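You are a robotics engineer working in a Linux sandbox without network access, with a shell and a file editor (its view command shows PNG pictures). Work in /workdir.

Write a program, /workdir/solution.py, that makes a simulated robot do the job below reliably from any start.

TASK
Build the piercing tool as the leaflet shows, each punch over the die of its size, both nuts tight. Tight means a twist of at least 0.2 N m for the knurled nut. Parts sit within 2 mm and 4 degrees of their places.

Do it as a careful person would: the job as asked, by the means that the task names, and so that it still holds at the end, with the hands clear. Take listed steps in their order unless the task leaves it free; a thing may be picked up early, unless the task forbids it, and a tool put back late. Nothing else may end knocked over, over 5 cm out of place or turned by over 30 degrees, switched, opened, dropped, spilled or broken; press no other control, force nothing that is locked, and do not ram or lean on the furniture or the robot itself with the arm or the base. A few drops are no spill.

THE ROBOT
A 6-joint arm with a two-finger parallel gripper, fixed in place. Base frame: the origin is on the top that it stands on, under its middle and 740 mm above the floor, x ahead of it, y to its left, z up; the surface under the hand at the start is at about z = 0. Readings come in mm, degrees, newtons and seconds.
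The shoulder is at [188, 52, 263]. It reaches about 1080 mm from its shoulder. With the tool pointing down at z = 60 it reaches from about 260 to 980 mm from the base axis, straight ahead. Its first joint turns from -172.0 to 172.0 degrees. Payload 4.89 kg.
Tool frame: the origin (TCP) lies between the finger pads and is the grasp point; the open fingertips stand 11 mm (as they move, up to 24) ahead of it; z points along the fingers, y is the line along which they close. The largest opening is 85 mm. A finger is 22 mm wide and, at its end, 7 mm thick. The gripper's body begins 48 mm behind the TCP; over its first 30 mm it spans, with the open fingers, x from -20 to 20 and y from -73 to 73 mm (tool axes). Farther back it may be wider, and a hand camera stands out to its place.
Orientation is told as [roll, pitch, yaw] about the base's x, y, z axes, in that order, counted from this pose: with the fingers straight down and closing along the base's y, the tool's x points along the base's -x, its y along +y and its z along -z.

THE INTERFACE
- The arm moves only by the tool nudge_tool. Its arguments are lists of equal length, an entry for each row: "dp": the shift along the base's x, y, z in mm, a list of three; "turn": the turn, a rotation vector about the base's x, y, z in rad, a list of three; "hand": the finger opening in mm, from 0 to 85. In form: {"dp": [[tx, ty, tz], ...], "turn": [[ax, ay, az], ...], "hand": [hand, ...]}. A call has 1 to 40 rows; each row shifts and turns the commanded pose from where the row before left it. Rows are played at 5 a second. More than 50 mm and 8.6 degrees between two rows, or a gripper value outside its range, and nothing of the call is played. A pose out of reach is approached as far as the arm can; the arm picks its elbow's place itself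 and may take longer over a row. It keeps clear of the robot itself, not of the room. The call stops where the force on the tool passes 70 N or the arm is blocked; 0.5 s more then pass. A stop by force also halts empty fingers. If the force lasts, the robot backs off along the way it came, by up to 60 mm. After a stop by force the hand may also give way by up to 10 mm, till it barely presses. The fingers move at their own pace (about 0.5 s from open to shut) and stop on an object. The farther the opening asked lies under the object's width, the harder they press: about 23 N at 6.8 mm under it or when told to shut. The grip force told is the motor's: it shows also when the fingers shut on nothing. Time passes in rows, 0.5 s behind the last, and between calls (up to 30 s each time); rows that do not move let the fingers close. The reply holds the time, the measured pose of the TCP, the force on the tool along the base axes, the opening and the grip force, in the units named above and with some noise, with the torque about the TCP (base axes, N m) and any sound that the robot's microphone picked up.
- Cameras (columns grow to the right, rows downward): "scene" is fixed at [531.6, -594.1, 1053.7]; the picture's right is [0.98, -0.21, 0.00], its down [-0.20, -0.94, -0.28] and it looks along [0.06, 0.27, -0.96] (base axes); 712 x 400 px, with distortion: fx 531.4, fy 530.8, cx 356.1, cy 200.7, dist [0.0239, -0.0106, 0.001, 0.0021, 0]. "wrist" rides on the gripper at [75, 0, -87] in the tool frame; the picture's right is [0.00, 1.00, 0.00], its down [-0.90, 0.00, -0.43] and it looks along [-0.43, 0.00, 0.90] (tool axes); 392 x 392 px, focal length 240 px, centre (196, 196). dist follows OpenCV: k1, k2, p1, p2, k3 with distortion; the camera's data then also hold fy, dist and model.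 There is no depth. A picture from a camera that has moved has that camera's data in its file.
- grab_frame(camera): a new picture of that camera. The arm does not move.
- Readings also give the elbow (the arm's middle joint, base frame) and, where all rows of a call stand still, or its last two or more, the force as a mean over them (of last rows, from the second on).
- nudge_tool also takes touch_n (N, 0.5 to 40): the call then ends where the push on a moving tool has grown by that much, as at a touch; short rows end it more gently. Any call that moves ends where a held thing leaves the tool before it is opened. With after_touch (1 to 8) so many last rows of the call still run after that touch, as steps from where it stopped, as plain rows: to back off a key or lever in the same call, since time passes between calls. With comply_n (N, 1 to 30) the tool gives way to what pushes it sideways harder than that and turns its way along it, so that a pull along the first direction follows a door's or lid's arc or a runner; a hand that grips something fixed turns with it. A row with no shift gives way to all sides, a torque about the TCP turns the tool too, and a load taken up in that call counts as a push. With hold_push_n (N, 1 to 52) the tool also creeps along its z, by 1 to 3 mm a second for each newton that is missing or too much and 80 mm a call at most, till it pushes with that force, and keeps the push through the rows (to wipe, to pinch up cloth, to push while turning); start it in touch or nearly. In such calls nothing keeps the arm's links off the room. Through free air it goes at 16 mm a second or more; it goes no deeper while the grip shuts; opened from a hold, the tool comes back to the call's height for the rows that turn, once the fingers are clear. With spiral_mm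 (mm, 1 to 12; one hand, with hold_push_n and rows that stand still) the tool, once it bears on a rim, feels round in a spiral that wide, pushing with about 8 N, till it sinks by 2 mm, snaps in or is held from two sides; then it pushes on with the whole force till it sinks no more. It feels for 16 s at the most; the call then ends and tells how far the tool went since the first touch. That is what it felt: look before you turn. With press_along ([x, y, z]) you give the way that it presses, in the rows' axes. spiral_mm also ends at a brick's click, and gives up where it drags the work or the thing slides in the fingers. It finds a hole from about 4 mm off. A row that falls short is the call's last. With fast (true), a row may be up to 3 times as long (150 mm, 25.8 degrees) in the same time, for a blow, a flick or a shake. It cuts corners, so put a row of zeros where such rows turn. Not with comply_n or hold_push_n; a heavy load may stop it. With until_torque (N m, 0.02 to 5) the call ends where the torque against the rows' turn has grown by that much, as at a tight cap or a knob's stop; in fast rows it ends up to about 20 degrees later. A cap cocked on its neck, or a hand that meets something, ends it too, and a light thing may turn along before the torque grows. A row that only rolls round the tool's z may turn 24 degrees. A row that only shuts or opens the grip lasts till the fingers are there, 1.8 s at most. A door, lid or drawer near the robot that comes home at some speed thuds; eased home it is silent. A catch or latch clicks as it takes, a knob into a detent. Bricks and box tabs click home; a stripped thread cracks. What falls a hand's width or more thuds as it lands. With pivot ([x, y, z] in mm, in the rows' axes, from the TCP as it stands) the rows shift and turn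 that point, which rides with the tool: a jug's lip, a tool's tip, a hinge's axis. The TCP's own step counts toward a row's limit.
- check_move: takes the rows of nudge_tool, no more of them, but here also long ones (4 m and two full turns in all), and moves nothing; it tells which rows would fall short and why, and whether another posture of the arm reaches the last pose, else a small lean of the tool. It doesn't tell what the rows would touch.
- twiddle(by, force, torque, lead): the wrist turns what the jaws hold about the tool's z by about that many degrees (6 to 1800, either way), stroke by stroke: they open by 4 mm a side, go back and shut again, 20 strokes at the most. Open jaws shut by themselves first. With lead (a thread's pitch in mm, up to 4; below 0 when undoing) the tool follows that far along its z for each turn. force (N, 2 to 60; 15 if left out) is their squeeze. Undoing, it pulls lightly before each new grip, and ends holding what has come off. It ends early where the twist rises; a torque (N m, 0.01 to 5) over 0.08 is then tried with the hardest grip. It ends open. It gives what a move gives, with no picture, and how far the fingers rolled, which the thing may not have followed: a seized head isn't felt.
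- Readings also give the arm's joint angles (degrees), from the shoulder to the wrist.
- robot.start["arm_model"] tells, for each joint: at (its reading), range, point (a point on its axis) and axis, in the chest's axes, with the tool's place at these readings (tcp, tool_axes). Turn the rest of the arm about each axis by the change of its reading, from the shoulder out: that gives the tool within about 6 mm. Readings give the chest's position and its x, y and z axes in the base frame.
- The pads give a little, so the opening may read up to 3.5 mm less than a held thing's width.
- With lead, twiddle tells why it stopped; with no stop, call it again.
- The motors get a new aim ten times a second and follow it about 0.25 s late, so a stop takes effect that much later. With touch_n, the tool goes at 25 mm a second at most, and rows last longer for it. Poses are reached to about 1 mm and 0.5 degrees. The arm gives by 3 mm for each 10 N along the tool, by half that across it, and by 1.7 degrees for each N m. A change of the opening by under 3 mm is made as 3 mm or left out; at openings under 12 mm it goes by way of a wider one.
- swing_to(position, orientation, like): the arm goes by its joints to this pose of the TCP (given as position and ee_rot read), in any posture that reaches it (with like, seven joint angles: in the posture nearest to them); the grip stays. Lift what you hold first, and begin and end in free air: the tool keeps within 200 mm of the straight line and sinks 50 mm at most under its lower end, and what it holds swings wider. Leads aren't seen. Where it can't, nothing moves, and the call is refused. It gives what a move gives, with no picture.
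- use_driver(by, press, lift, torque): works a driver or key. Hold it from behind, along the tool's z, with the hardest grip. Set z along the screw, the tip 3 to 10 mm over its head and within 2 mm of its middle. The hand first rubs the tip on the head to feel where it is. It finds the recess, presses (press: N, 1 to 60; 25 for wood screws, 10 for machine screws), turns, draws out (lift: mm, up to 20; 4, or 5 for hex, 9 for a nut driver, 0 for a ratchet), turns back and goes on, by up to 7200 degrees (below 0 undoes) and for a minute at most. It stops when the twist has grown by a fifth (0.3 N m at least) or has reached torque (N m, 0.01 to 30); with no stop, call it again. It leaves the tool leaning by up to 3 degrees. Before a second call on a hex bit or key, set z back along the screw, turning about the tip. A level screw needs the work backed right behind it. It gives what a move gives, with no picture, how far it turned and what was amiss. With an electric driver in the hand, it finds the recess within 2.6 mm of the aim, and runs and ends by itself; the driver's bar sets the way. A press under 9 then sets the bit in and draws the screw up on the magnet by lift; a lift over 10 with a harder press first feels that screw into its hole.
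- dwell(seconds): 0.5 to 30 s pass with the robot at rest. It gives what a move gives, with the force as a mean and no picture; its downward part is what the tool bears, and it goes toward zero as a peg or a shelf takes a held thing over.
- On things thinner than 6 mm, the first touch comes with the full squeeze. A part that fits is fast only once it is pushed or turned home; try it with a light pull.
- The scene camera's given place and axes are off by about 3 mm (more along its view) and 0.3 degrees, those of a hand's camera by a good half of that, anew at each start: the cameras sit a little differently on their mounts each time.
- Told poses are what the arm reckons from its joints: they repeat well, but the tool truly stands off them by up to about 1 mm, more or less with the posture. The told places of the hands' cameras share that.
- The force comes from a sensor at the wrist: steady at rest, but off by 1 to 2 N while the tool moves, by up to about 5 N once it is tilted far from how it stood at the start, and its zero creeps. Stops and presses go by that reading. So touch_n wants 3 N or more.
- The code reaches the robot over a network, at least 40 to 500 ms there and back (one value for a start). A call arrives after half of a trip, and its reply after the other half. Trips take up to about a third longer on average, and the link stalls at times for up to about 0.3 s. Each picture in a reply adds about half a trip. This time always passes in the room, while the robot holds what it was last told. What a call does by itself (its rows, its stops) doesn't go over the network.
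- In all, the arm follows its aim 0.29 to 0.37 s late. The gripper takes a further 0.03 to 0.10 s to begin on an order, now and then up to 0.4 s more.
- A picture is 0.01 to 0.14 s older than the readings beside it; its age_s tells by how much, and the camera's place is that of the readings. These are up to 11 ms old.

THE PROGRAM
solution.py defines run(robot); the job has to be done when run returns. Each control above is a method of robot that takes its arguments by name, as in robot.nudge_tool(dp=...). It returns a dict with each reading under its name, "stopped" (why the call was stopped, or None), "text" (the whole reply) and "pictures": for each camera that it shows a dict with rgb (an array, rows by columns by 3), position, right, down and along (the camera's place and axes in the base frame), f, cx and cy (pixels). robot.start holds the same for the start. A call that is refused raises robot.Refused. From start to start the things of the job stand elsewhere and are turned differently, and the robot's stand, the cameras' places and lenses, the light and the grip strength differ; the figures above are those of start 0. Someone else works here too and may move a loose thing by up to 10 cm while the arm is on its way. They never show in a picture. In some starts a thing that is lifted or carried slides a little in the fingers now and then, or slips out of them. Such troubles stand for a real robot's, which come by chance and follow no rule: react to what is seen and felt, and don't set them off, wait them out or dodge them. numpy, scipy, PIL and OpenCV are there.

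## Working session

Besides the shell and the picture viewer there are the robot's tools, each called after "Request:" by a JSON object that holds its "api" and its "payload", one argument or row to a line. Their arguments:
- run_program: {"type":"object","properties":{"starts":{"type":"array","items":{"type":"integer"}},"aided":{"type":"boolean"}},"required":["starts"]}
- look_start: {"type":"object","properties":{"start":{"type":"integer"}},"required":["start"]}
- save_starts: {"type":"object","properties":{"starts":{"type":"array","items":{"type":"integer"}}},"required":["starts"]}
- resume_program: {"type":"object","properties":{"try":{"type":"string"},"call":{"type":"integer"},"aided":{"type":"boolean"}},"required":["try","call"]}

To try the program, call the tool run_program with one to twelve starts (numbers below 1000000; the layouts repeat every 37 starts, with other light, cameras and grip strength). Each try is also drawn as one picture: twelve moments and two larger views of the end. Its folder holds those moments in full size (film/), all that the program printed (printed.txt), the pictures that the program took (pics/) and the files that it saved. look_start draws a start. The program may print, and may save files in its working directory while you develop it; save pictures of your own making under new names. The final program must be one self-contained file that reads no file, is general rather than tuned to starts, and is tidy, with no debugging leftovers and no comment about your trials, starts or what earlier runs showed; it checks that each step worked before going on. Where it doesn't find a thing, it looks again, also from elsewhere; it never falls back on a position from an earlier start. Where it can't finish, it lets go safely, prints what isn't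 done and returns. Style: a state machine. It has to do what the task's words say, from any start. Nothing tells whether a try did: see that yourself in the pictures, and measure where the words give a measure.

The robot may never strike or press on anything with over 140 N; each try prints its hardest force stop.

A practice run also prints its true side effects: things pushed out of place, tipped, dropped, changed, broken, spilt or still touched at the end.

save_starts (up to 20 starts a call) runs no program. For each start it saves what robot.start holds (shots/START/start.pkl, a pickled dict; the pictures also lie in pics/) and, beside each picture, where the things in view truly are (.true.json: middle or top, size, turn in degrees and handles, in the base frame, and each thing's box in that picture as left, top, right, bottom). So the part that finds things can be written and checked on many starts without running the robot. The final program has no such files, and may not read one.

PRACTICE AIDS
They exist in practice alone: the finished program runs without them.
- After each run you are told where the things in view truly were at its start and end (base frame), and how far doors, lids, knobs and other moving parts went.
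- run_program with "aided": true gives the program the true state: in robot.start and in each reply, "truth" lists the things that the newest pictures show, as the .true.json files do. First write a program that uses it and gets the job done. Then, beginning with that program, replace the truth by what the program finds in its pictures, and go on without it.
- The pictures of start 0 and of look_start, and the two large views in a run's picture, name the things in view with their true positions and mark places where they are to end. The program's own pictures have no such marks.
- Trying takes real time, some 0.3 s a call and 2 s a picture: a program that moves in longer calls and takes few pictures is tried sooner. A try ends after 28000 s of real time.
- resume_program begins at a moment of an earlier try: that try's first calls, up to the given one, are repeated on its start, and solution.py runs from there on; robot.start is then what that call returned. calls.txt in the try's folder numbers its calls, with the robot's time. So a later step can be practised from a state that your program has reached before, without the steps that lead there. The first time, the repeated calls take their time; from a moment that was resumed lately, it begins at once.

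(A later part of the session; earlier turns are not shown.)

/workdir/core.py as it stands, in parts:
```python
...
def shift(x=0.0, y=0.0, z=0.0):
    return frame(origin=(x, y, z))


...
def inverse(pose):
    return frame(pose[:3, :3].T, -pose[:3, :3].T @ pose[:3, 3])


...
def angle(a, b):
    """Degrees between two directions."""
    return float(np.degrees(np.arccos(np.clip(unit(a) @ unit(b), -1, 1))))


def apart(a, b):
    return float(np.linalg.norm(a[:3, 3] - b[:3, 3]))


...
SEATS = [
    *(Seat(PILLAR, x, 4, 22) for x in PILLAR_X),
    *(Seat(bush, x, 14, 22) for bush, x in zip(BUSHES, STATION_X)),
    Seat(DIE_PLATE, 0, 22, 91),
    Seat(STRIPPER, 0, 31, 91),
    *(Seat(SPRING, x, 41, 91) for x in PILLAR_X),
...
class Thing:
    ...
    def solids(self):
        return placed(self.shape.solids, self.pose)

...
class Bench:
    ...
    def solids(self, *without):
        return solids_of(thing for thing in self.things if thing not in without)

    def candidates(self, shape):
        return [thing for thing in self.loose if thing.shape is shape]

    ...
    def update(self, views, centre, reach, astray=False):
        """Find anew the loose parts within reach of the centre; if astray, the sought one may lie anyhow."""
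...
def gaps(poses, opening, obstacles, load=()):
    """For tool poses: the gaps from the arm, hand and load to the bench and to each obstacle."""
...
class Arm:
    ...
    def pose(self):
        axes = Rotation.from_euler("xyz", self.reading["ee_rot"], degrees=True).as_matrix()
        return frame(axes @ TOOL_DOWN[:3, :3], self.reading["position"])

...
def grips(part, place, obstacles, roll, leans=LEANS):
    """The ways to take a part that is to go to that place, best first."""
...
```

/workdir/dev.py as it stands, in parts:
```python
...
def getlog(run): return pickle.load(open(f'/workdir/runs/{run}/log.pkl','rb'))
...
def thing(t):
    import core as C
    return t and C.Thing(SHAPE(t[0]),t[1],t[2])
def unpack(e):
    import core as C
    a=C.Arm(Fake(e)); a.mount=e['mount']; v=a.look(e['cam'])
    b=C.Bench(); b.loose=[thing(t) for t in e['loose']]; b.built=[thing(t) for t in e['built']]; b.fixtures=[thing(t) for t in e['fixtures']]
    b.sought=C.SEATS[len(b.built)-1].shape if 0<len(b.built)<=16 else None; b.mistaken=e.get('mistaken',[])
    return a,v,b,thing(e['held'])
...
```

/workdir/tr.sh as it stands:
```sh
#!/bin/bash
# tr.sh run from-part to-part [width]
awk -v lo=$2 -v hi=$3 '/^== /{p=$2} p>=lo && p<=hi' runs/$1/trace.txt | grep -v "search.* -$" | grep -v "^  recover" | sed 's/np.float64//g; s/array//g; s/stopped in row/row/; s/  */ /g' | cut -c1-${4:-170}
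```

Request:
{"api": "run_program", "payload": {
  "starts": [1,2,3,7,8,17,26,28],
  "aided": true
}}

```text
start 1: the program ran to its end; ended at 817 s after 465 calls; force stops 0; side effects: none; picture: runs/054_start1/film.png
truly, at the start (base frame, mm): guide pillar middle [750.0, -140.0, 48.0], turned 0.0 degrees; guide pillar middle [795.0, -140.0, 48.0], turned 0.0 degrees; small die bush middle [788.0, -334.0, 9.0], turned -2.0 degrees; medium die bush middle [672.0, -360.0, 9.0], turned 43.0 degrees; large die bush middle [936.0, -315.0, 9.0], turned -113.0 degrees; die plate middle [268.0, -203.0, 15.0], turned -3.0 degrees; stripper plate middle [266.0, -346.0, 15.0], turned 0.0 degrees; die spring middle [759.0, 46.0, 15.0], turned -101.0 degrees; die spring middle [810.0, -284.0, 15.0], turned -48.0 degrees; punch plate middle [543.0, -127.0, 19.0], turned -177.0 degrees; small punch middle [885.0, -140.0, 31.0], turned 0.0 degrees; medium punch middle [916.0, -202.0, 27.0], turned 150.0 degrees; large punch middle [884.0, -345.0, 27.0], turned 27.0 degrees; backing plate middle [270.0, -272.0, 15.0], turned 0.0 degrees; knurled nut middle [744.0, -284.0, 9.0], turned -117.0 degrees; knurled nut middle [827.0, -223.0, 9.0], turned 117.0 degrees
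truly, at the end (base frame, mm): guide pillar middle [478.0, -230.0, 48.0], turned -30.0 degrees; guide pillar middle [622.0, -230.0, 48.0], turned -14.0 degrees; die plate middle [550.0, -230.0, 27.0], turned 0.0 degrees; stripper plate middle [550.0, -230.0, 36.0], turned 0.0 degrees; punch plate middle [549.0, -230.0, 90.0], turned 0.0 degrees; backing plate middle [550.0, -230.0, 94.0], turned 0.0 degrees; knurled nut middle [503.0, -230.0, 114.0], turned -132.0 degrees; knurled nut middle [595.0, -230.0, 114.0], turned 103.0 degrees; tool bolster middle [550.0, -230.0, 11.0], turned 0.0 degrees; piercing tool leaflet middle [461.0, 102.0, 133.0], turned 8.0 degrees
aim: stopped in row 5: the held thing left the tool; the commanded pose is now the measured one
sight: the medium die bush is not as it was
pick: the fingers missed the medium die bush
sight: the medium die bush is not as it was
sight: the medium die bush is not as it was
sight: the medium die bush is not as it was
aim: the held thing left the tool (test)
approach: the die plate is out of reach
aim: the held thing left the tool (test)
aim: the held thing left the tool (test)
pick: stopped in row 1: the held thing left the tool; the commanded pose is now the measured one
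The piercing tool is built and both nuts are tight.

start 2: the program ran to its end; ended at 787 s after 423 calls; force stops 0; side effects: none; picture: runs/054_start2/film.png
truly, at the start (base frame, mm): guide pillar middle [240.0, -350.0, 48.0], turned 90.0 degrees; guide pillar middle [240.0, -305.0, 48.0], turned 90.0 degrees; small die bush middle [398.0, -185.0, 9.0], turned -11.0 degrees; medium die bush middle [326.0, -412.0, 9.0], turned -123.0 degrees; large die bush middle [232.0, -493.0, 9.0], turned 111.0 degrees; die plate middle [298.0, -830.0, 15.0], turned 90.0 degrees; stripper plate middle [446.0, -830.0, 15.0], turned 90.0 degrees; die spring middle [507.0, -547.0, 15.0], turned 97.0 degrees; die spring middle [247.0, -562.0, 15.0], turned 21.0 degrees; punch plate middle [169.0, -824.0, 24.0], turned -169.0 degrees; small punch middle [240.0, -215.0, 31.0], turned 90.0 degrees; medium punch middle [296.0, -355.0, 27.0], turned 180.0 degrees; large punch middle [428.0, -530.0, 27.0], turned 131.0 degrees; backing plate middle [503.0, -745.0, 5.0], turned 89.0 degrees; knurled nut middle [453.0, -346.0, 9.0], turned 127.0 degrees; knurled nut middle [378.0, -394.0, 9.0], turned -138.0 degrees
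truly, at the end (base frame, mm): guide pillar middle [330.0, -622.0, 48.0], turned 90.0 degrees; guide pillar middle [330.0, -478.0, 48.0], turned 90.0 degrees; die plate middle [330.0, -550.0, 27.0], turned 90.0 degrees; stripper plate middle [330.0, -550.0, 36.0], turned 90.0 degrees; punch plate middle [330.0, -550.0, 90.0], turned 89.0 degrees; backing plate middle [330.0, -550.0, 94.0], turned 89.0 degrees; knurled nut middle [330.0, -596.0, 114.0], turned 111.0 degrees; knurled nut middle [330.0, -504.0, 114.0], turned -154.0 degrees; tool bolster middle [330.0, -550.0, 11.0], turned 90.0 degrees; piercing tool leaflet middle [3.0, -512.0, 133.0], turned 95.0 degrees
aim: the held thing left the tool (test)
approach: the stripper plate is out of reach
pick: the fingers missed the medium punch
sight: the medium punch is not as it was
sight: the medium punch is not as it was
aim: the held thing left the tool (test)
The piercing tool is built and both nuts are tight.

start 3: the program ran to its end; ended at 617 s after 440 calls; force stops 0; side effects: none; picture: runs/054_start3/film.png
truly, at the start (base frame, mm): guide pillar middle [240.0, -350.0, 48.0], turned 90.0 degrees; guide pillar middle [240.0, -305.0, 48.0], turned 90.0 degrees; small die bush middle [378.0, -690.0, 9.0], turned -36.0 degrees; medium die bush middle [403.0, -230.0, 9.0], turned 89.0 degrees; large die bush middle [467.0, -710.0, 9.0], turned 72.0 degrees; die plate middle [298.0, -830.0, 15.0], turned 90.0 degrees; stripper plate middle [452.0, -831.0, 15.0], turned 90.0 degrees; die spring middle [276.0, -699.0, 15.0], turned -100.0 degrees; die spring middle [228.0, -422.0, 15.0], turned -51.0 degrees; punch plate middle [128.0, -814.0, 19.0], turned 175.0 degrees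; small punch middle [240.0, -215.0, 31.0], turned 90.0 degrees; medium punch middle [348.0, -134.0, 27.0], turned -4.0 degrees; large punch middle [336.0, -244.0, 27.0], turned -75.0 degrees; backing plate middle [470.0, -569.0, 5.0], turned -9.0 degrees; knurled nut middle [455.0, -236.0, 9.0], turned -92.0 degrees; knurled nut middle [434.0, -186.0, 9.0], turned -67.0 degrees
truly, at the end (base frame, mm): guide pillar middle [329.0, -622.0, 48.0], turned 79.0 degrees; guide pillar middle [330.0, -478.0, 48.0], turned 90.0 degrees; die plate middle [330.0, -550.0, 27.0], turned 90.0 degrees; stripper plate middle [330.0, -550.0, 36.0], turned 90.0 degrees; die spring middle [330.0, -477.0, 56.0], turned -89.0 degrees; die spring middle [329.0, -622.0, 56.0], turned -62.0 degrees; punch plate middle [401.0, -531.0, 18.0], turned 90.0 degrees; small punch middle [240.0, -215.0, 31.0], turned 90.0 degrees; medium punch middle [348.0, -134.0, 27.0], turned -4.0 degrees; large punch middle [336.0, -244.0, 27.0], turned -75.0 degrees; backing plate middle [470.0, -569.0, 5.0], turned -9.0 degrees; knurled nut middle [455.0, -236.0, 9.0], turned -92.0 degrees; knurled nut middle [434.0, -186.0, 9.0], turned -67.0 degrees; piercing tool leaflet middle [20.0, -446.0, 133.0], turned 95.0 degrees; tool bolster middle [330.0, -550.0, 11.0], turned 90.0 degrees
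aim: stopped in row 1: the held thing left the tool; the commanded pose is now the measured one
aim: the held thing left the tool (test)
sight: the die plate is not as it was
approach: the die plate is out of reach
pick: the fingers missed the die plate
aim: the held thing left the tool (test)
approach: the punch plate is out of reach
approach: the punch plate is out of reach
pick: the fingers missed the punch plate
pick: the fingers missed the punch plate
aim: stopped in row 3: the held thing left the tool; the commanded pose is now the measured one
sight: the punch plate is not as it was
aim: stopped in row 5: the held thing left the tool; the commanded pose is now the measured one
approach: the punch plate is out of reach
sight: the punch plate is not as it was
approach: the punch plate is out of reach
approach: the punch plate is out of reach
approach: the punch plate is out of reach
Not done: punch plate, small punch, medium punch, large punch, backing plate, knurled nut, knurled nut, tightening the nuts

start 7: the program ran to its end; ended at 594 s after 404 calls; force stops 0; side effects: none; picture: runs/054_start7/film.png
truly, at the start (base frame, mm): guide pillar middle [700.0, -190.0, 48.0], turned 0.0 degrees; guide pillar middle [745.0, -190.0, 48.0], turned 0.0 degrees; small die bush middle [722.0, -306.0, 9.0], turned 92.0 degrees; medium die bush middle [988.0, -287.0, 9.0], turned -90.0 degrees; large die bush middle [889.0, -399.0, 9.0], turned 98.0 degrees; die plate middle [221.0, -225.0, 15.0], turned -3.0 degrees; stripper plate middle [222.0, -398.0, 15.0], turned 2.0 degrees; die spring middle [769.0, -322.0, 15.0], turned 19.0 degrees; die spring middle [759.0, -259.0, 15.0], turned -20.0 degrees; punch plate middle [475.0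, -157.0, 19.0], turned 174.0 degrees; small punch middle [835.0, -190.0, 31.0], turned 0.0 degrees; medium punch middle [602.0, -170.0, 27.0], turned 119.0 degrees; large punch middle [577.0, -429.0, 27.0], turned 101.0 degrees; backing plate middle [220.0, -322.0, 15.0], turned 0.0 degrees; knurled nut middle [842.0, -317.0, 9.0], turned -177.0 degrees; knurled nut middle [657.0, -241.0, 9.0], turned 100.0 degrees
truly, at the end (base frame, mm): guide pillar middle [428.0, -280.0, 48.0], turned -15.0 degrees; guide pillar middle [572.0, -280.0, 48.0], turned -14.0 degrees; die plate middle [500.0, -280.0, 27.0], turned 0.0 degrees; stripper plate middle [500.0, -280.0, 36.0], turned 0.0 degrees; punch plate middle [499.0, -280.0, 90.0], turned 0.0 degrees; backing plate middle [500.0, -281.0, 94.0], turned 0.0 degrees; knurled nut middle [453.0, -280.0, 114.0], turned 167.0 degrees; knurled nut middle [545.0, -280.0, 114.0], turned 83.0 degrees; tool bolster middle [500.0, -280.0, 11.0], turned 0.0 degrees; piercing tool leaflet middle [569.0, 28.0, 133.0], turned 7.0 degrees
aim: the held thing left the tool (test)
sight: the die plate is not as it was
sight: the die plate is not as it was
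sight: the die plate is not as it was
sight: the die plate is not as it was
aim: the held thing left the tool (test)
aim: the held thing left the tool (test)
The piercing tool is built and both nuts are tight.

start 8: the program ran to its end; ended at 427 s after 302 calls; force stops 0; side effects: none; picture: runs/054_start8/film.png
truly, at the start (base frame, mm): guide pillar middle [750.0, -240.0, 48.0], turned 0.0 degrees; guide pillar middle [795.0, -240.0, 48.0], turned 0.0 degrees; small die bush middle [409.0, -361.0, 9.0], turned 151.0 degrees; medium die bush middle [741.0, -414.0, 9.0], turned -61.0 degrees; large die bush middle [833.0, -423.0, 9.0], turned -153.0 degrees; die plate middle [272.0, -300.0, 15.0], turned -1.0 degrees; stripper plate middle [271.0, -445.0, 15.0], turned 2.0 degrees; die spring middle [523.0, -450.0, 15.0], turned -33.0 degrees; die spring middle [971.0, -357.0, 15.0], turned 155.0 degrees; punch plate middle [308.0, -212.0, 29.0], turned 12.0 degrees; small punch middle [885.0, -240.0, 31.0], turned 0.0 degrees; medium punch middle [826.0, -513.0, 27.0], turned 158.0 degrees; large punch middle [782.0, -422.0, 27.0], turned 80.0 degrees; backing plate middle [455.0, -476.0, 5.0], turned -96.0 degrees; knurled nut middle [639.0, -435.0, 9.0], turned -146.0 degrees; knurled nut middle [888.0, -329.0, 9.0], turned -81.0 degrees
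truly, at the end (base frame, mm): guide pillar middle [478.0, -330.0, 48.0], turned -30.0 degrees; guide pillar middle [622.0, -330.0, 48.0], turned -15.0 degrees; small die bush middle [526.0, -330.0, 23.0], turned 166.0 degrees; medium die bush middle [548.0, -330.0, 23.0], turned -57.0 degrees; large die bush middle [574.0, -330.0, 23.0], turned -169.0 degrees; die plate middle [550.0, -330.0, 27.0], turned 0.0 degrees; stripper plate middle [449.0, -421.0, 12.0], turned 15.0 degrees; die spring middle [523.0, -450.0, 15.0], turned -33.0 degrees; die spring middle [971.0, -357.0, 15.0], turned 155.0 degrees; punch plate middle [308.0, -212.0, 29.0], turned 12.0 degrees; small punch middle [885.0, -240.0, 31.0], turned 0.0 degrees; medium punch middle [826.0, -513.0, 27.0], turned 158.0 degrees; large punch middle [782.0, -422.0, 27.0], turned 80.0 degrees; backing plate middle [455.0, -476.0, 5.0], turned -96.0 degrees; knurled nut middle [639.0, -435.0, 9.0], turned -146.0 degrees; knurled nut middle [888.0, -329.0, 9.0], turned -81.0 degrees
pick: stopped in row 1: the held thing left the tool; the commanded pose is now the measured one
aim: the held thing left the tool (test)
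approach: the die plate is out of reach
approach: the die plate is out of reach
aim: the held thing left the tool (test)
approach: the stripper plate is out of reach
sight: the stripper plate is not as it was
approach: the stripper plate is out of reach
sight: the stripper plate is not as it was
sight: the stripper plate is not as it was
sight: the stripper plate is not as it was
sight: the stripper plate is not as it was
sight: the stripper plate is not as it was
sight: the stripper plate is not as it was
sight: the stripper plate is not as it was
sight: the stripper plate is not as it was
sight: the stripper plate is not as it was
sight: the stripper plate is not as it was
Not done: stripper plate, die spring, die spring, punch plate, small punch, medium punch, large punch, backing plate, knurled nut, knurled nut, tightening the nuts

start 17: the program ran to its end; ended at 943 s after 556 calls; force stops 0; side effects: none; picture: runs/054_start17/film.png
truly, at the start (base frame, mm): guide pillar middle [750.0, -240.0, 48.0], turned 0.0 degrees; guide pillar middle [795.0, -240.0, 48.0], turned 0.0 degrees; small die bush middle [628.0, -502.0, 9.0], turned -60.0 degrees; medium die bush middle [756.0, -479.0, 9.0], turned 165.0 degrees; large die bush middle [817.0, -173.0, 9.0], turned 123.0 degrees; die plate middle [272.0, -307.0, 15.0], turned -3.0 degrees; stripper plate middle [270.0, -446.0, 15.0], turned 0.0 degrees; die spring middle [736.0, -321.0, 15.0], turned 173.0 degrees; die spring middle [989.0, -136.0, 15.0], turned -69.0 degrees; punch plate middle [512.0, -230.0, 19.0], turned 3.0 degrees; small punch middle [885.0, -240.0, 31.0], turned 0.0 degrees; medium punch middle [798.0, -460.0, 27.0], turned 47.0 degrees; large punch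 middle [705.0, -472.0, 27.0], turned -170.0 degrees; backing plate middle [456.0, -463.0, 5.0], turned 165.0 degrees; knurled nut middle [866.0, -300.0, 9.0], turned -177.0 degrees; knurled nut middle [751.0, -131.0, 9.0], turned 93.0 degrees
truly, at the end (base frame, mm): guide pillar middle [478.0, -330.0, 48.0], turned -30.0 degrees; guide pillar middle [622.0, -330.0, 48.0], turned -15.0 degrees; die plate middle [550.0, -330.0, 27.0], turned 0.0 degrees; stripper plate middle [550.0, -330.0, 36.0], turned 0.0 degrees; punch plate middle [549.0, -330.0, 90.0], turned 0.0 degrees; backing plate middle [549.0, -330.0, 94.0], turned 180.0 degrees; knurled nut middle [503.0, -330.0, 114.0], turned 167.0 degrees; knurled nut middle [595.0, -330.0, 114.0], turned 78.0 degrees; tool bolster middle [550.0, -330.0, 11.0], turned 0.0 degrees; piercing tool leaflet middle [458.0, -23.0, 133.0], turned 17.0 degrees
aim: the held thing left the tool (test)
approach: the die plate is out of reach
aim: the held thing left the tool (test)
sight: the stripper plate is not as it was
approach: the stripper plate is out of reach
sight: the stripper plate is not as it was
aim: stopped in row 8: the held thing left the tool; the commanded pose is now the measured one
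approach: the stripper plate is out of reach
pick: stopped in row 1: the held thing left the tool; the commanded pose is now the measured one
aim: the held thing left the tool (test)
sight: the backing plate is not as it was
sight: the backing plate is not as it was
pick: the fingers missed the backing plate
sight: the backing plate is not as it was
approach: the backing plate is out of reach
The piercing tool is built and both nuts are tight.

start 26: the program ran to its end; ended at 579 s after 359 calls; force stops 0; side effects: none; picture: runs/054_start26/film.png
truly, at the start (base frame, mm): guide pillar middle [750.0, -240.0, 48.0], turned 0.0 degrees; guide pillar middle [795.0, -240.0, 48.0], turned 0.0 degrees; small die bush middle [682.0, -375.0, 9.0], turned 35.0 degrees; medium die bush middle [547.0, -480.0, 9.0], turned 8.0 degrees; large die bush middle [673.0, -223.0, 9.0], turned -121.0 degrees; die plate middle [268.0, -283.0, 15.0], turned -1.0 degrees; stripper plate middle [270.0, -446.0, 15.0], turned 0.0 degrees; die spring middle [612.0, -423.0, 15.0], turned 76.0 degrees; die spring middle [870.0, -439.0, 15.0], turned -67.0 degrees; punch plate middle [539.0, -202.0, 19.0], turned 12.0 degrees; small punch middle [885.0, -240.0, 31.0], turned 0.0 degrees; medium punch middle [749.0, -381.0, 27.0], turned -74.0 degrees; large punch middle [563.0, -409.0, 27.0], turned 68.0 degrees; backing plate middle [244.0, -377.0, 12.0], turned -1.0 degrees; knurled nut middle [887.0, -349.0, 9.0], turned -132.0 degrees; knurled nut middle [725.0, -334.0, 9.0], turned 12.0 degrees
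truly, at the end (base frame, mm): guide pillar middle [478.0, -330.0, 48.0], turned -30.0 degrees; guide pillar middle [622.0, -330.0, 48.0], turned -15.0 degrees; die plate middle [550.0, -330.0, 27.0], turned 0.0 degrees; stripper plate middle [550.0, -330.0, 36.0], turned 0.0 degrees; punch plate middle [549.0, -330.0, 90.0], turned 0.0 degrees; backing plate middle [549.0, -330.0, 94.0], turned 0.0 degrees; knurled nut middle [595.0, -330.0, 114.0], turned -147.0 degrees; knurled nut middle [503.0, -330.0, 114.0], turned -2.0 degrees; tool bolster middle [550.0, -330.0, 11.0], turned 0.0 degrees; piercing tool leaflet middle [480.0, -39.0, 133.0], turned 8.0 degrees
pick: the fingers missed the small die bush
sight: the small die bush is not as it was
aim: the held thing left the tool (test)
The piercing tool is built and both nuts are tight.

start 28: the program ran to its end; ended at 793 s after 469 calls; force stops 0; side effects: none; picture: runs/054_start28/film.png
truly, at the start (base frame, mm): guide pillar middle [750.0, -240.0, 48.0], turned 0.0 degrees; guide pillar middle [795.0, -240.0, 48.0], turned 0.0 degrees; small die bush middle [922.0, -375.0, 9.0], turned -150.0 degrees; medium die bush middle [806.0, -376.0, 9.0], turned -154.0 degrees; large die bush middle [926.0, -323.0, 9.0], turned 69.0 degrees; die plate middle [270.0, -298.0, 15.0], turned 0.0 degrees; stripper plate middle [270.0, -446.0, 15.0], turned 0.0 degrees; die spring middle [702.0, -318.0, 15.0], turned 14.0 degrees; die spring middle [862.0, -413.0, 15.0], turned 154.0 degrees; punch plate middle [317.0, -188.0, 28.0], turned 165.0 degrees; small punch middle [885.0, -240.0, 31.0], turned 0.0 degrees; medium punch middle [839.0, -478.0, 27.0], turned -48.0 degrees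; large punch middle [638.0, -412.0, 27.0], turned -70.0 degrees; backing plate middle [225.0, -367.0, 15.0], turned -8.0 degrees; knurled nut middle [781.0, -433.0, 9.0], turned 117.0 degrees; knurled nut middle [865.0, -175.0, 9.0], turned 62.0 degrees
truly, at the end (base frame, mm): guide pillar middle [622.0, -330.0, 48.0], turned -14.0 degrees; guide pillar middle [478.0, -330.0, 48.0], turned -14.0 degrees; die plate middle [550.0, -330.0, 27.0], turned 0.0 degrees; stripper plate middle [550.0, -330.0, 36.0], turned 0.0 degrees; die spring middle [622.0, -331.0, 56.0], turned 153.0 degrees; punch plate middle [550.0, -330.0, 90.0], turned 0.0 degrees; backing plate middle [550.0, -331.0, 94.0], turned 0.0 degrees; knurled nut middle [596.0, -330.0, 114.0], turned 117.0 degrees; knurled nut middle [504.0, -330.0, 114.0], turned 33.0 degrees; tool bolster middle [550.0, -330.0, 11.0], turned 0.0 degrees; piercing tool leaflet middle [500.0, -33.0, 133.0], turned 9.0 degrees
aim: the held thing left the tool (test)
approach: the die plate is out of reach
aim: stopped in row 1: the held thing left the tool; the commanded pose is now the measured one
aim: the held thing left the tool (test)
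approach: the punch plate is out of reach
stage: stopped in row 6: the held thing left the tool; the commanded pose is now the measured one
aim: the held thing left the tool (test)
The piercing tool is built and both nuts are tight.
```

```bash
cd /workdir && grep -h DROP runs/054_*/trace.txt | wc -l; ./tr.sh 054_start8 7 7 170 | grep -v 'check would' | head -30; timeout 300 ./py t_pl.py 054_start8:262:290
```

```text
19
== 7 stripper plate #221 t=306.5
 sight #223-224 [ 271. -444.5 9.7] 0.79 err [ 0. 0.5 -0.3] tilt 0.2/0 lean 0 cost 0.6
 DROP stripper plate row 5/8 at [-32.5 -75. 111.2]
 !! aim #227-230 t=321.0: the held thing left the tool (test) 
 search #234-237 [(([ 449. , -420.8, 12.4]), (0.89), 'err [0. 0.2 0.4] tilt 0.3/0')]
 !! approach #237-237 t=327.7: the stripper plate is out of reach 
 search #239-242 [(([ 448.7, -421.3, 12.4]), (0.93), 'err [-0.3 -0.3 0.4] tilt 0.1/0')]
 !! sight #244-245 t=340.8: the stripper plate is not as it was 
 !! approach #247-247 t=345.6: the stripper plate is out of reach 
 search #249-252 [(([ 449. , -420.8, 12.6]), (0.86), 'err [0. 0.2 0.6] tilt 0.3/0')]
 !! sight #254-255 t=357.2: the stripper plate is not as it was 
 !! sight #259-260 t=365.3: the stripper plate is not as it was 
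 !! sight #264-265 t=372.6: the stripper plate is not as it was 
 !! sight #269-270 t=379.7: the stripper plate is not as it was 
 !! sight #274-275 t=385.4: the stripper plate is not as it was 
 !! sight #279-280 t=392.6: the stripper plate is not as it was 
 !! sight #284-285 t=398.1: the stripper plate is not as it was 
 !! sight #289-290 t=406.2: the stripper plate is not as it was 
 !! sight #294-295 t=413.5: the stripper plate is not as it was 
 !! sight #299-300 t=420.5: the stripper plate is not as it was 
 tidy #300-300 ('finish', ([544. , -87.9]), [])
 give_up #300-302 
real 571 cpu 85 sim 426.5
4_start8:265 stripper plate [ 449. -421.   12.] yaw 15.0 tilt 0 t2.7 OK 0.50 err [-45.7 -11.8   0.8] yaw -165 tilt 2 grips 12 [np.float64(0.8)]
4_start8:270 stripper plate [ 449. -421.   12.] yaw 15.0 tilt 0 t2.8 OK 0.86 err [-0.  -0.1 -0.3] yaw 15 tilt 0 grips 4 [np.float64(3.5)]
4_start8:275 stripper plate [ 449. -421.   12.] yaw 15.0 tilt 0 t2.5 OK 0.82 err [-0.   0.2 -0.2] yaw 15 tilt 0 grips 2 [np.float64(4.0)]
4_start8:280 stripper plate [ 449. -421.   12.] yaw 15.0 tilt 0 t2.7 OK 0.86 err [-0.2  0.  -0.2] yaw 15 tilt 0 grips 4 [np.float64(3.3)]
4_start8:285 stripper plate [ 449. -421.   12.] yaw 15.0 tilt 0 t2.6 OK 0.82 err [ 0.   0.3 -0.1] yaw 15 tilt 0 grips 4 [np.float64(4.0)]
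4_start8:290 stripper plate [ 449. -421.   12.] yaw 15.0 tilt 0 t2.5 OK 0.39 err [14.   1.  18.1] yaw 13 tilt 9 grips 14 [np.float64(0.8)]
```

View /workdir/tmp/m1.png

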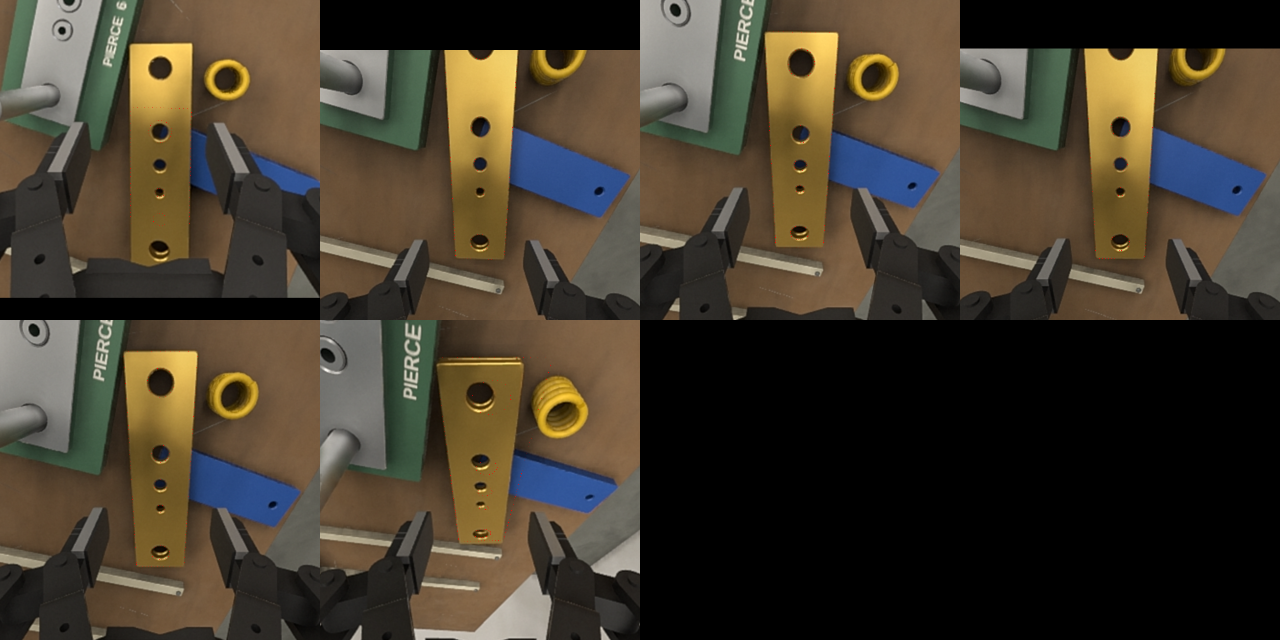

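```bash
cd /workdir && cat > t_sg.py <<'E'
# usage: t_sg.py run:lo:hi -> why 'sight' refused: the grip is rebuilt from the hover pose
from dev import *; import core as C, sys
np.set_printoptions(precision=1,suppress=True,linewidth=200)
for a in sys.argv[1:]:
    run,lo,hi=a.split(':')
    for e in [e for e in getlog(run) if int(lo)<=e['n']<=int(hi) and e['tag']=='sight']:
        arm,v,b,h=unpack(e); sh=b.sought; old=thing(e['part']); old=min(b.candidates(sh),key=lambda t:C.apart(t.pose,old.pose))
        seat=C.SEATS[len(b.built)-1]; gs=C.grips(old,b.built[0].pose@C.shift(seat.x,0,seat.z),b.solids(old),arm.roll)
        if not gs: print(e['n'],'no grips'); continue
        g=min(gs,key=lambda g:np.linalg.norm((g.tool-arm.pose)[:2,3])+20*np.abs((g.tool-arm.pose)[:3,:3]).sum()+0.01*g.cost)
        g0=C.gaps(g.tool,g.opening,b.solids()).min()
        b.update([v],old.middle,60,True); inp=C.inverse(old.pose)@g.tool
        def change(t): return max(C.apart(t,g.tool)/10,C.angle(t[:3,2],g.tool[:3,2])/7,C.angle(t[:3,1],g.tool[:3,1])/20)
        s=f"{e['n']} old {old.middle} {old.score:.2f} lean {C.angle(g.tool[:3,2],-C.UP):.0f} cost {g.cost:.1f} gap {g0:.1f}"
        for p in b.candidates(sh):
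            t=min(p.pose@sh.twins@inp,key=change); s+=f" -> {p.middle} {p.score:.2f} change {change(t):.1f} gap {C.gaps(t,g.opening,b.solids()).min():.1f}"
        print(s,flush=True)
E
timeout 400 ./py t_sg.py 054_start8:240:302; ./tr.sh 054_start7 6 6 150 | grep -v 'check would' | head -12;  ./tr.sh 054_start17 14 14 150 | grep -v 'check would' | head -24
```

```text
245 old [ 448.7 -421.3   12.4] 0.93 lean 0 cost 3.8 gap 1.8 -> [ 496.4 -408.4   11.9] 0.53 change 9.0 gap -5.2
255 old [ 449.  -420.8   12.6] 0.86 lean 0 cost 4.4 gap 1.0 -> [ 496.5 -408.1   13.2] 0.51 change 8.7 gap -4.6
260 old [ 496.5 -408.1   13.2] 0.51 lean 21 cost 23.6 gap 1.1 -> [ 493.4 -408.7   12.5] 0.44 change 8.9 gap -8.0
265 old [ 493.4 -408.7   12.5] 0.44 lean 21 cost 22.3 gap 1.2 -> [ 403.2 -432.8   12.2] 0.50 change 8.7 gap 3.8
270 old [ 403.2 -432.8   12.2] 0.50 lean 3 cost 1.0 gap 7.0 -> [ 449.  -421.1   11.7] 0.86 change 8.9 gap 1.8
275 old [ 449.  -421.1   11.7] 0.86 lean 0 cost 3.0 gap 1.8 -> [ 403.7 -432.8   11.9] 0.46 change 9.0 gap 7.0
280 old [ 403.7 -432.8   11.9] 0.46 lean 1 cost 0.3 gap 7.0 -> [ 448.8 -421.    11.9] 0.86 change 9.0 gap 0.2
285 old [ 448.8 -421.    11.9] 0.86 lean 0 cost 2.8 gap 2.2 -> [ 496.3 -408.3   12.2] 0.53 change 9.0 gap -5.4
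290 old [ 496.3 -408.3   12.2] 0.53 lean 20 cost 28.4 gap 0.9 -> [ 463.  -420.    30.1] 0.39 change 8.8 gap 4.0
295 old [ 463.  -420.    30.1] 0.39 lean 9 cost 0.3 gap 7.0 -> [ 450.7 -423.    28.1] 0.50 change 8.8 gap 7.0
300 old [ 450.7 -423.    28.1] 0.50 lean 13 cost 1.0 gap 7.0 -> [ 456.4 -418.4   25. ] 0.50 change 7.9 gap 0.2
== 6 die plate #154 t=208.3
 sight #159-160 [ 221.7 -224.6 9.9] 0.68 err [ 0.7 0.4 -0.6] tilt 0.2/0 lean 10 cost 5.2
 DROP die plate row 4/10 at [-137.2 -52.7 104. ]
 !! aim #163-166 t=223.8: the held thing left the tool (test) 
 search #170-173 [(([ 283.3, -305.8, 21.9]), (0.84), 'err [ 0.3 1.2 -1.1] tilt 11.1/12')]
 !! sight #175-176 t=236.2: the die plate is not as it was 
 !! sight #180-181 t=242.4: the die plate is not as it was 
 !! sight #185-186 t=249.6: the die plate is not as it was 
 !! sight #190-191 t=255.7: the die plate is not as it was 
 sight #195-196 [ 282.2 -306. 18. ] 0.75 err [ 0. 1.4 -0.6] tilt 12.1/12 lean 12 cost 0.9
 aim #199-202 held 0.58 d [ 0.4 -0.4 -0.4] 0.6 err [-0.1 0.4 0.4] tilt 0.3/1 | [bolster 0.55 [ 500.7 -279.3 -0. ]]
 #205 nudge [7] pos [500.2, -279.9, 46.1] F [0.3, 0.4, -3.1] o 45.9 g 39.3 | row 28: touch 
== 14 backing plate #443 t=746.1
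 sight #445-446 [ 456.1 -463.8 0.9] 0.95 err [0.1 0.2 0.9] tilt 0.6/0 lean 1 cost 0.1
 DROP backing plate row 2/6 at [-30.4 -87.1 113.6]
 !! aim #449-452 t=759.7: the held thing left the tool (test) 
 search #456-459 [(([ 454.9, -472.3, 61.1]), (0.49), 'err [ 0.9 8.7 41.1] tilt 24.9/90')]
 !! sight #461-462 t=774.3: the backing plate is not as it was 
 !! sight #466-467 t=785.1: the backing plate is not as it was 
 sight #471-472 [ 472.7 -472.3 7.3] 0.36 err [18.1 8.7 -7.7] tilt 7.1/90 lean 7 cost 0.0
 !! pick #472-475 t=798.0: the fingers missed the backing plate 
 !! sight #479-480 t=803.0: the backing plate is not as it was 
 search #482-485 [(([ 459.5, -479.8, 12.3]), (0.69), 'err [ 5.5 -0.8 -7.7] tilt 35.7/90')]
 !! approach #485-485 t=810.4: the backing plate is out of reach 
 search #493-497 [(([ 450.2, -477.3, 12.2]), (0.62), 'err [-3.8 1.7 -7.8] tilt 41.3/90')]
 make_way #497-497 ('drag', ([ 479.1, -107.1]), [])
 #500 nudge [6] pos [449.4, -477.5, 64.1] F [0.9, 0.1, 1.1] o 9.6 g 0.1 | 
 #501 nudge [4] pos [449.4, -477.5, 64.1] F [0.7, -0.4, 1.1] o 9.6 g 0.1 | row 3: touch 
 #502 nudge [18] pos [464.3, -454.5, 33.5] F [-4.6, -5.9, 17.1] o 10.4 g 1.4 | 
 drag #497-504 
 search #504-507 [(([ 464. , -474.4, 6.2]), (0.92), 'err [1. 0.6 1.2] tilt 2.0/0')]
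 sight #509-510 [ 463.6 -474.4 0.6] 0.96 err [0.7 0.6 0.6] tilt 0.7/0 lean 1 cost 0.6
 aim #513-516 held 0.80 d [0.2 0.2 0.2] 0.1 err [-0.3 0.6 0.7] tilt 0.3/0 | [plate 0.51 [ 550.3 -329.5 70.9]]
 #519 nudge [7] pos [551.0, -329.1, 114.5] F [1.0, -1.0, -1.6] o 40.0 g 24.8 | row 16: touch 
 insert #516-519 short 0.7
 check #522-523 [plate 0.83 [ 549.9 -329.1 88.7]] [plate 0.29 [ 550.3 -329.7 71. ]] err [-0.1 0.9 -0.3] tilt 0.0/0
```

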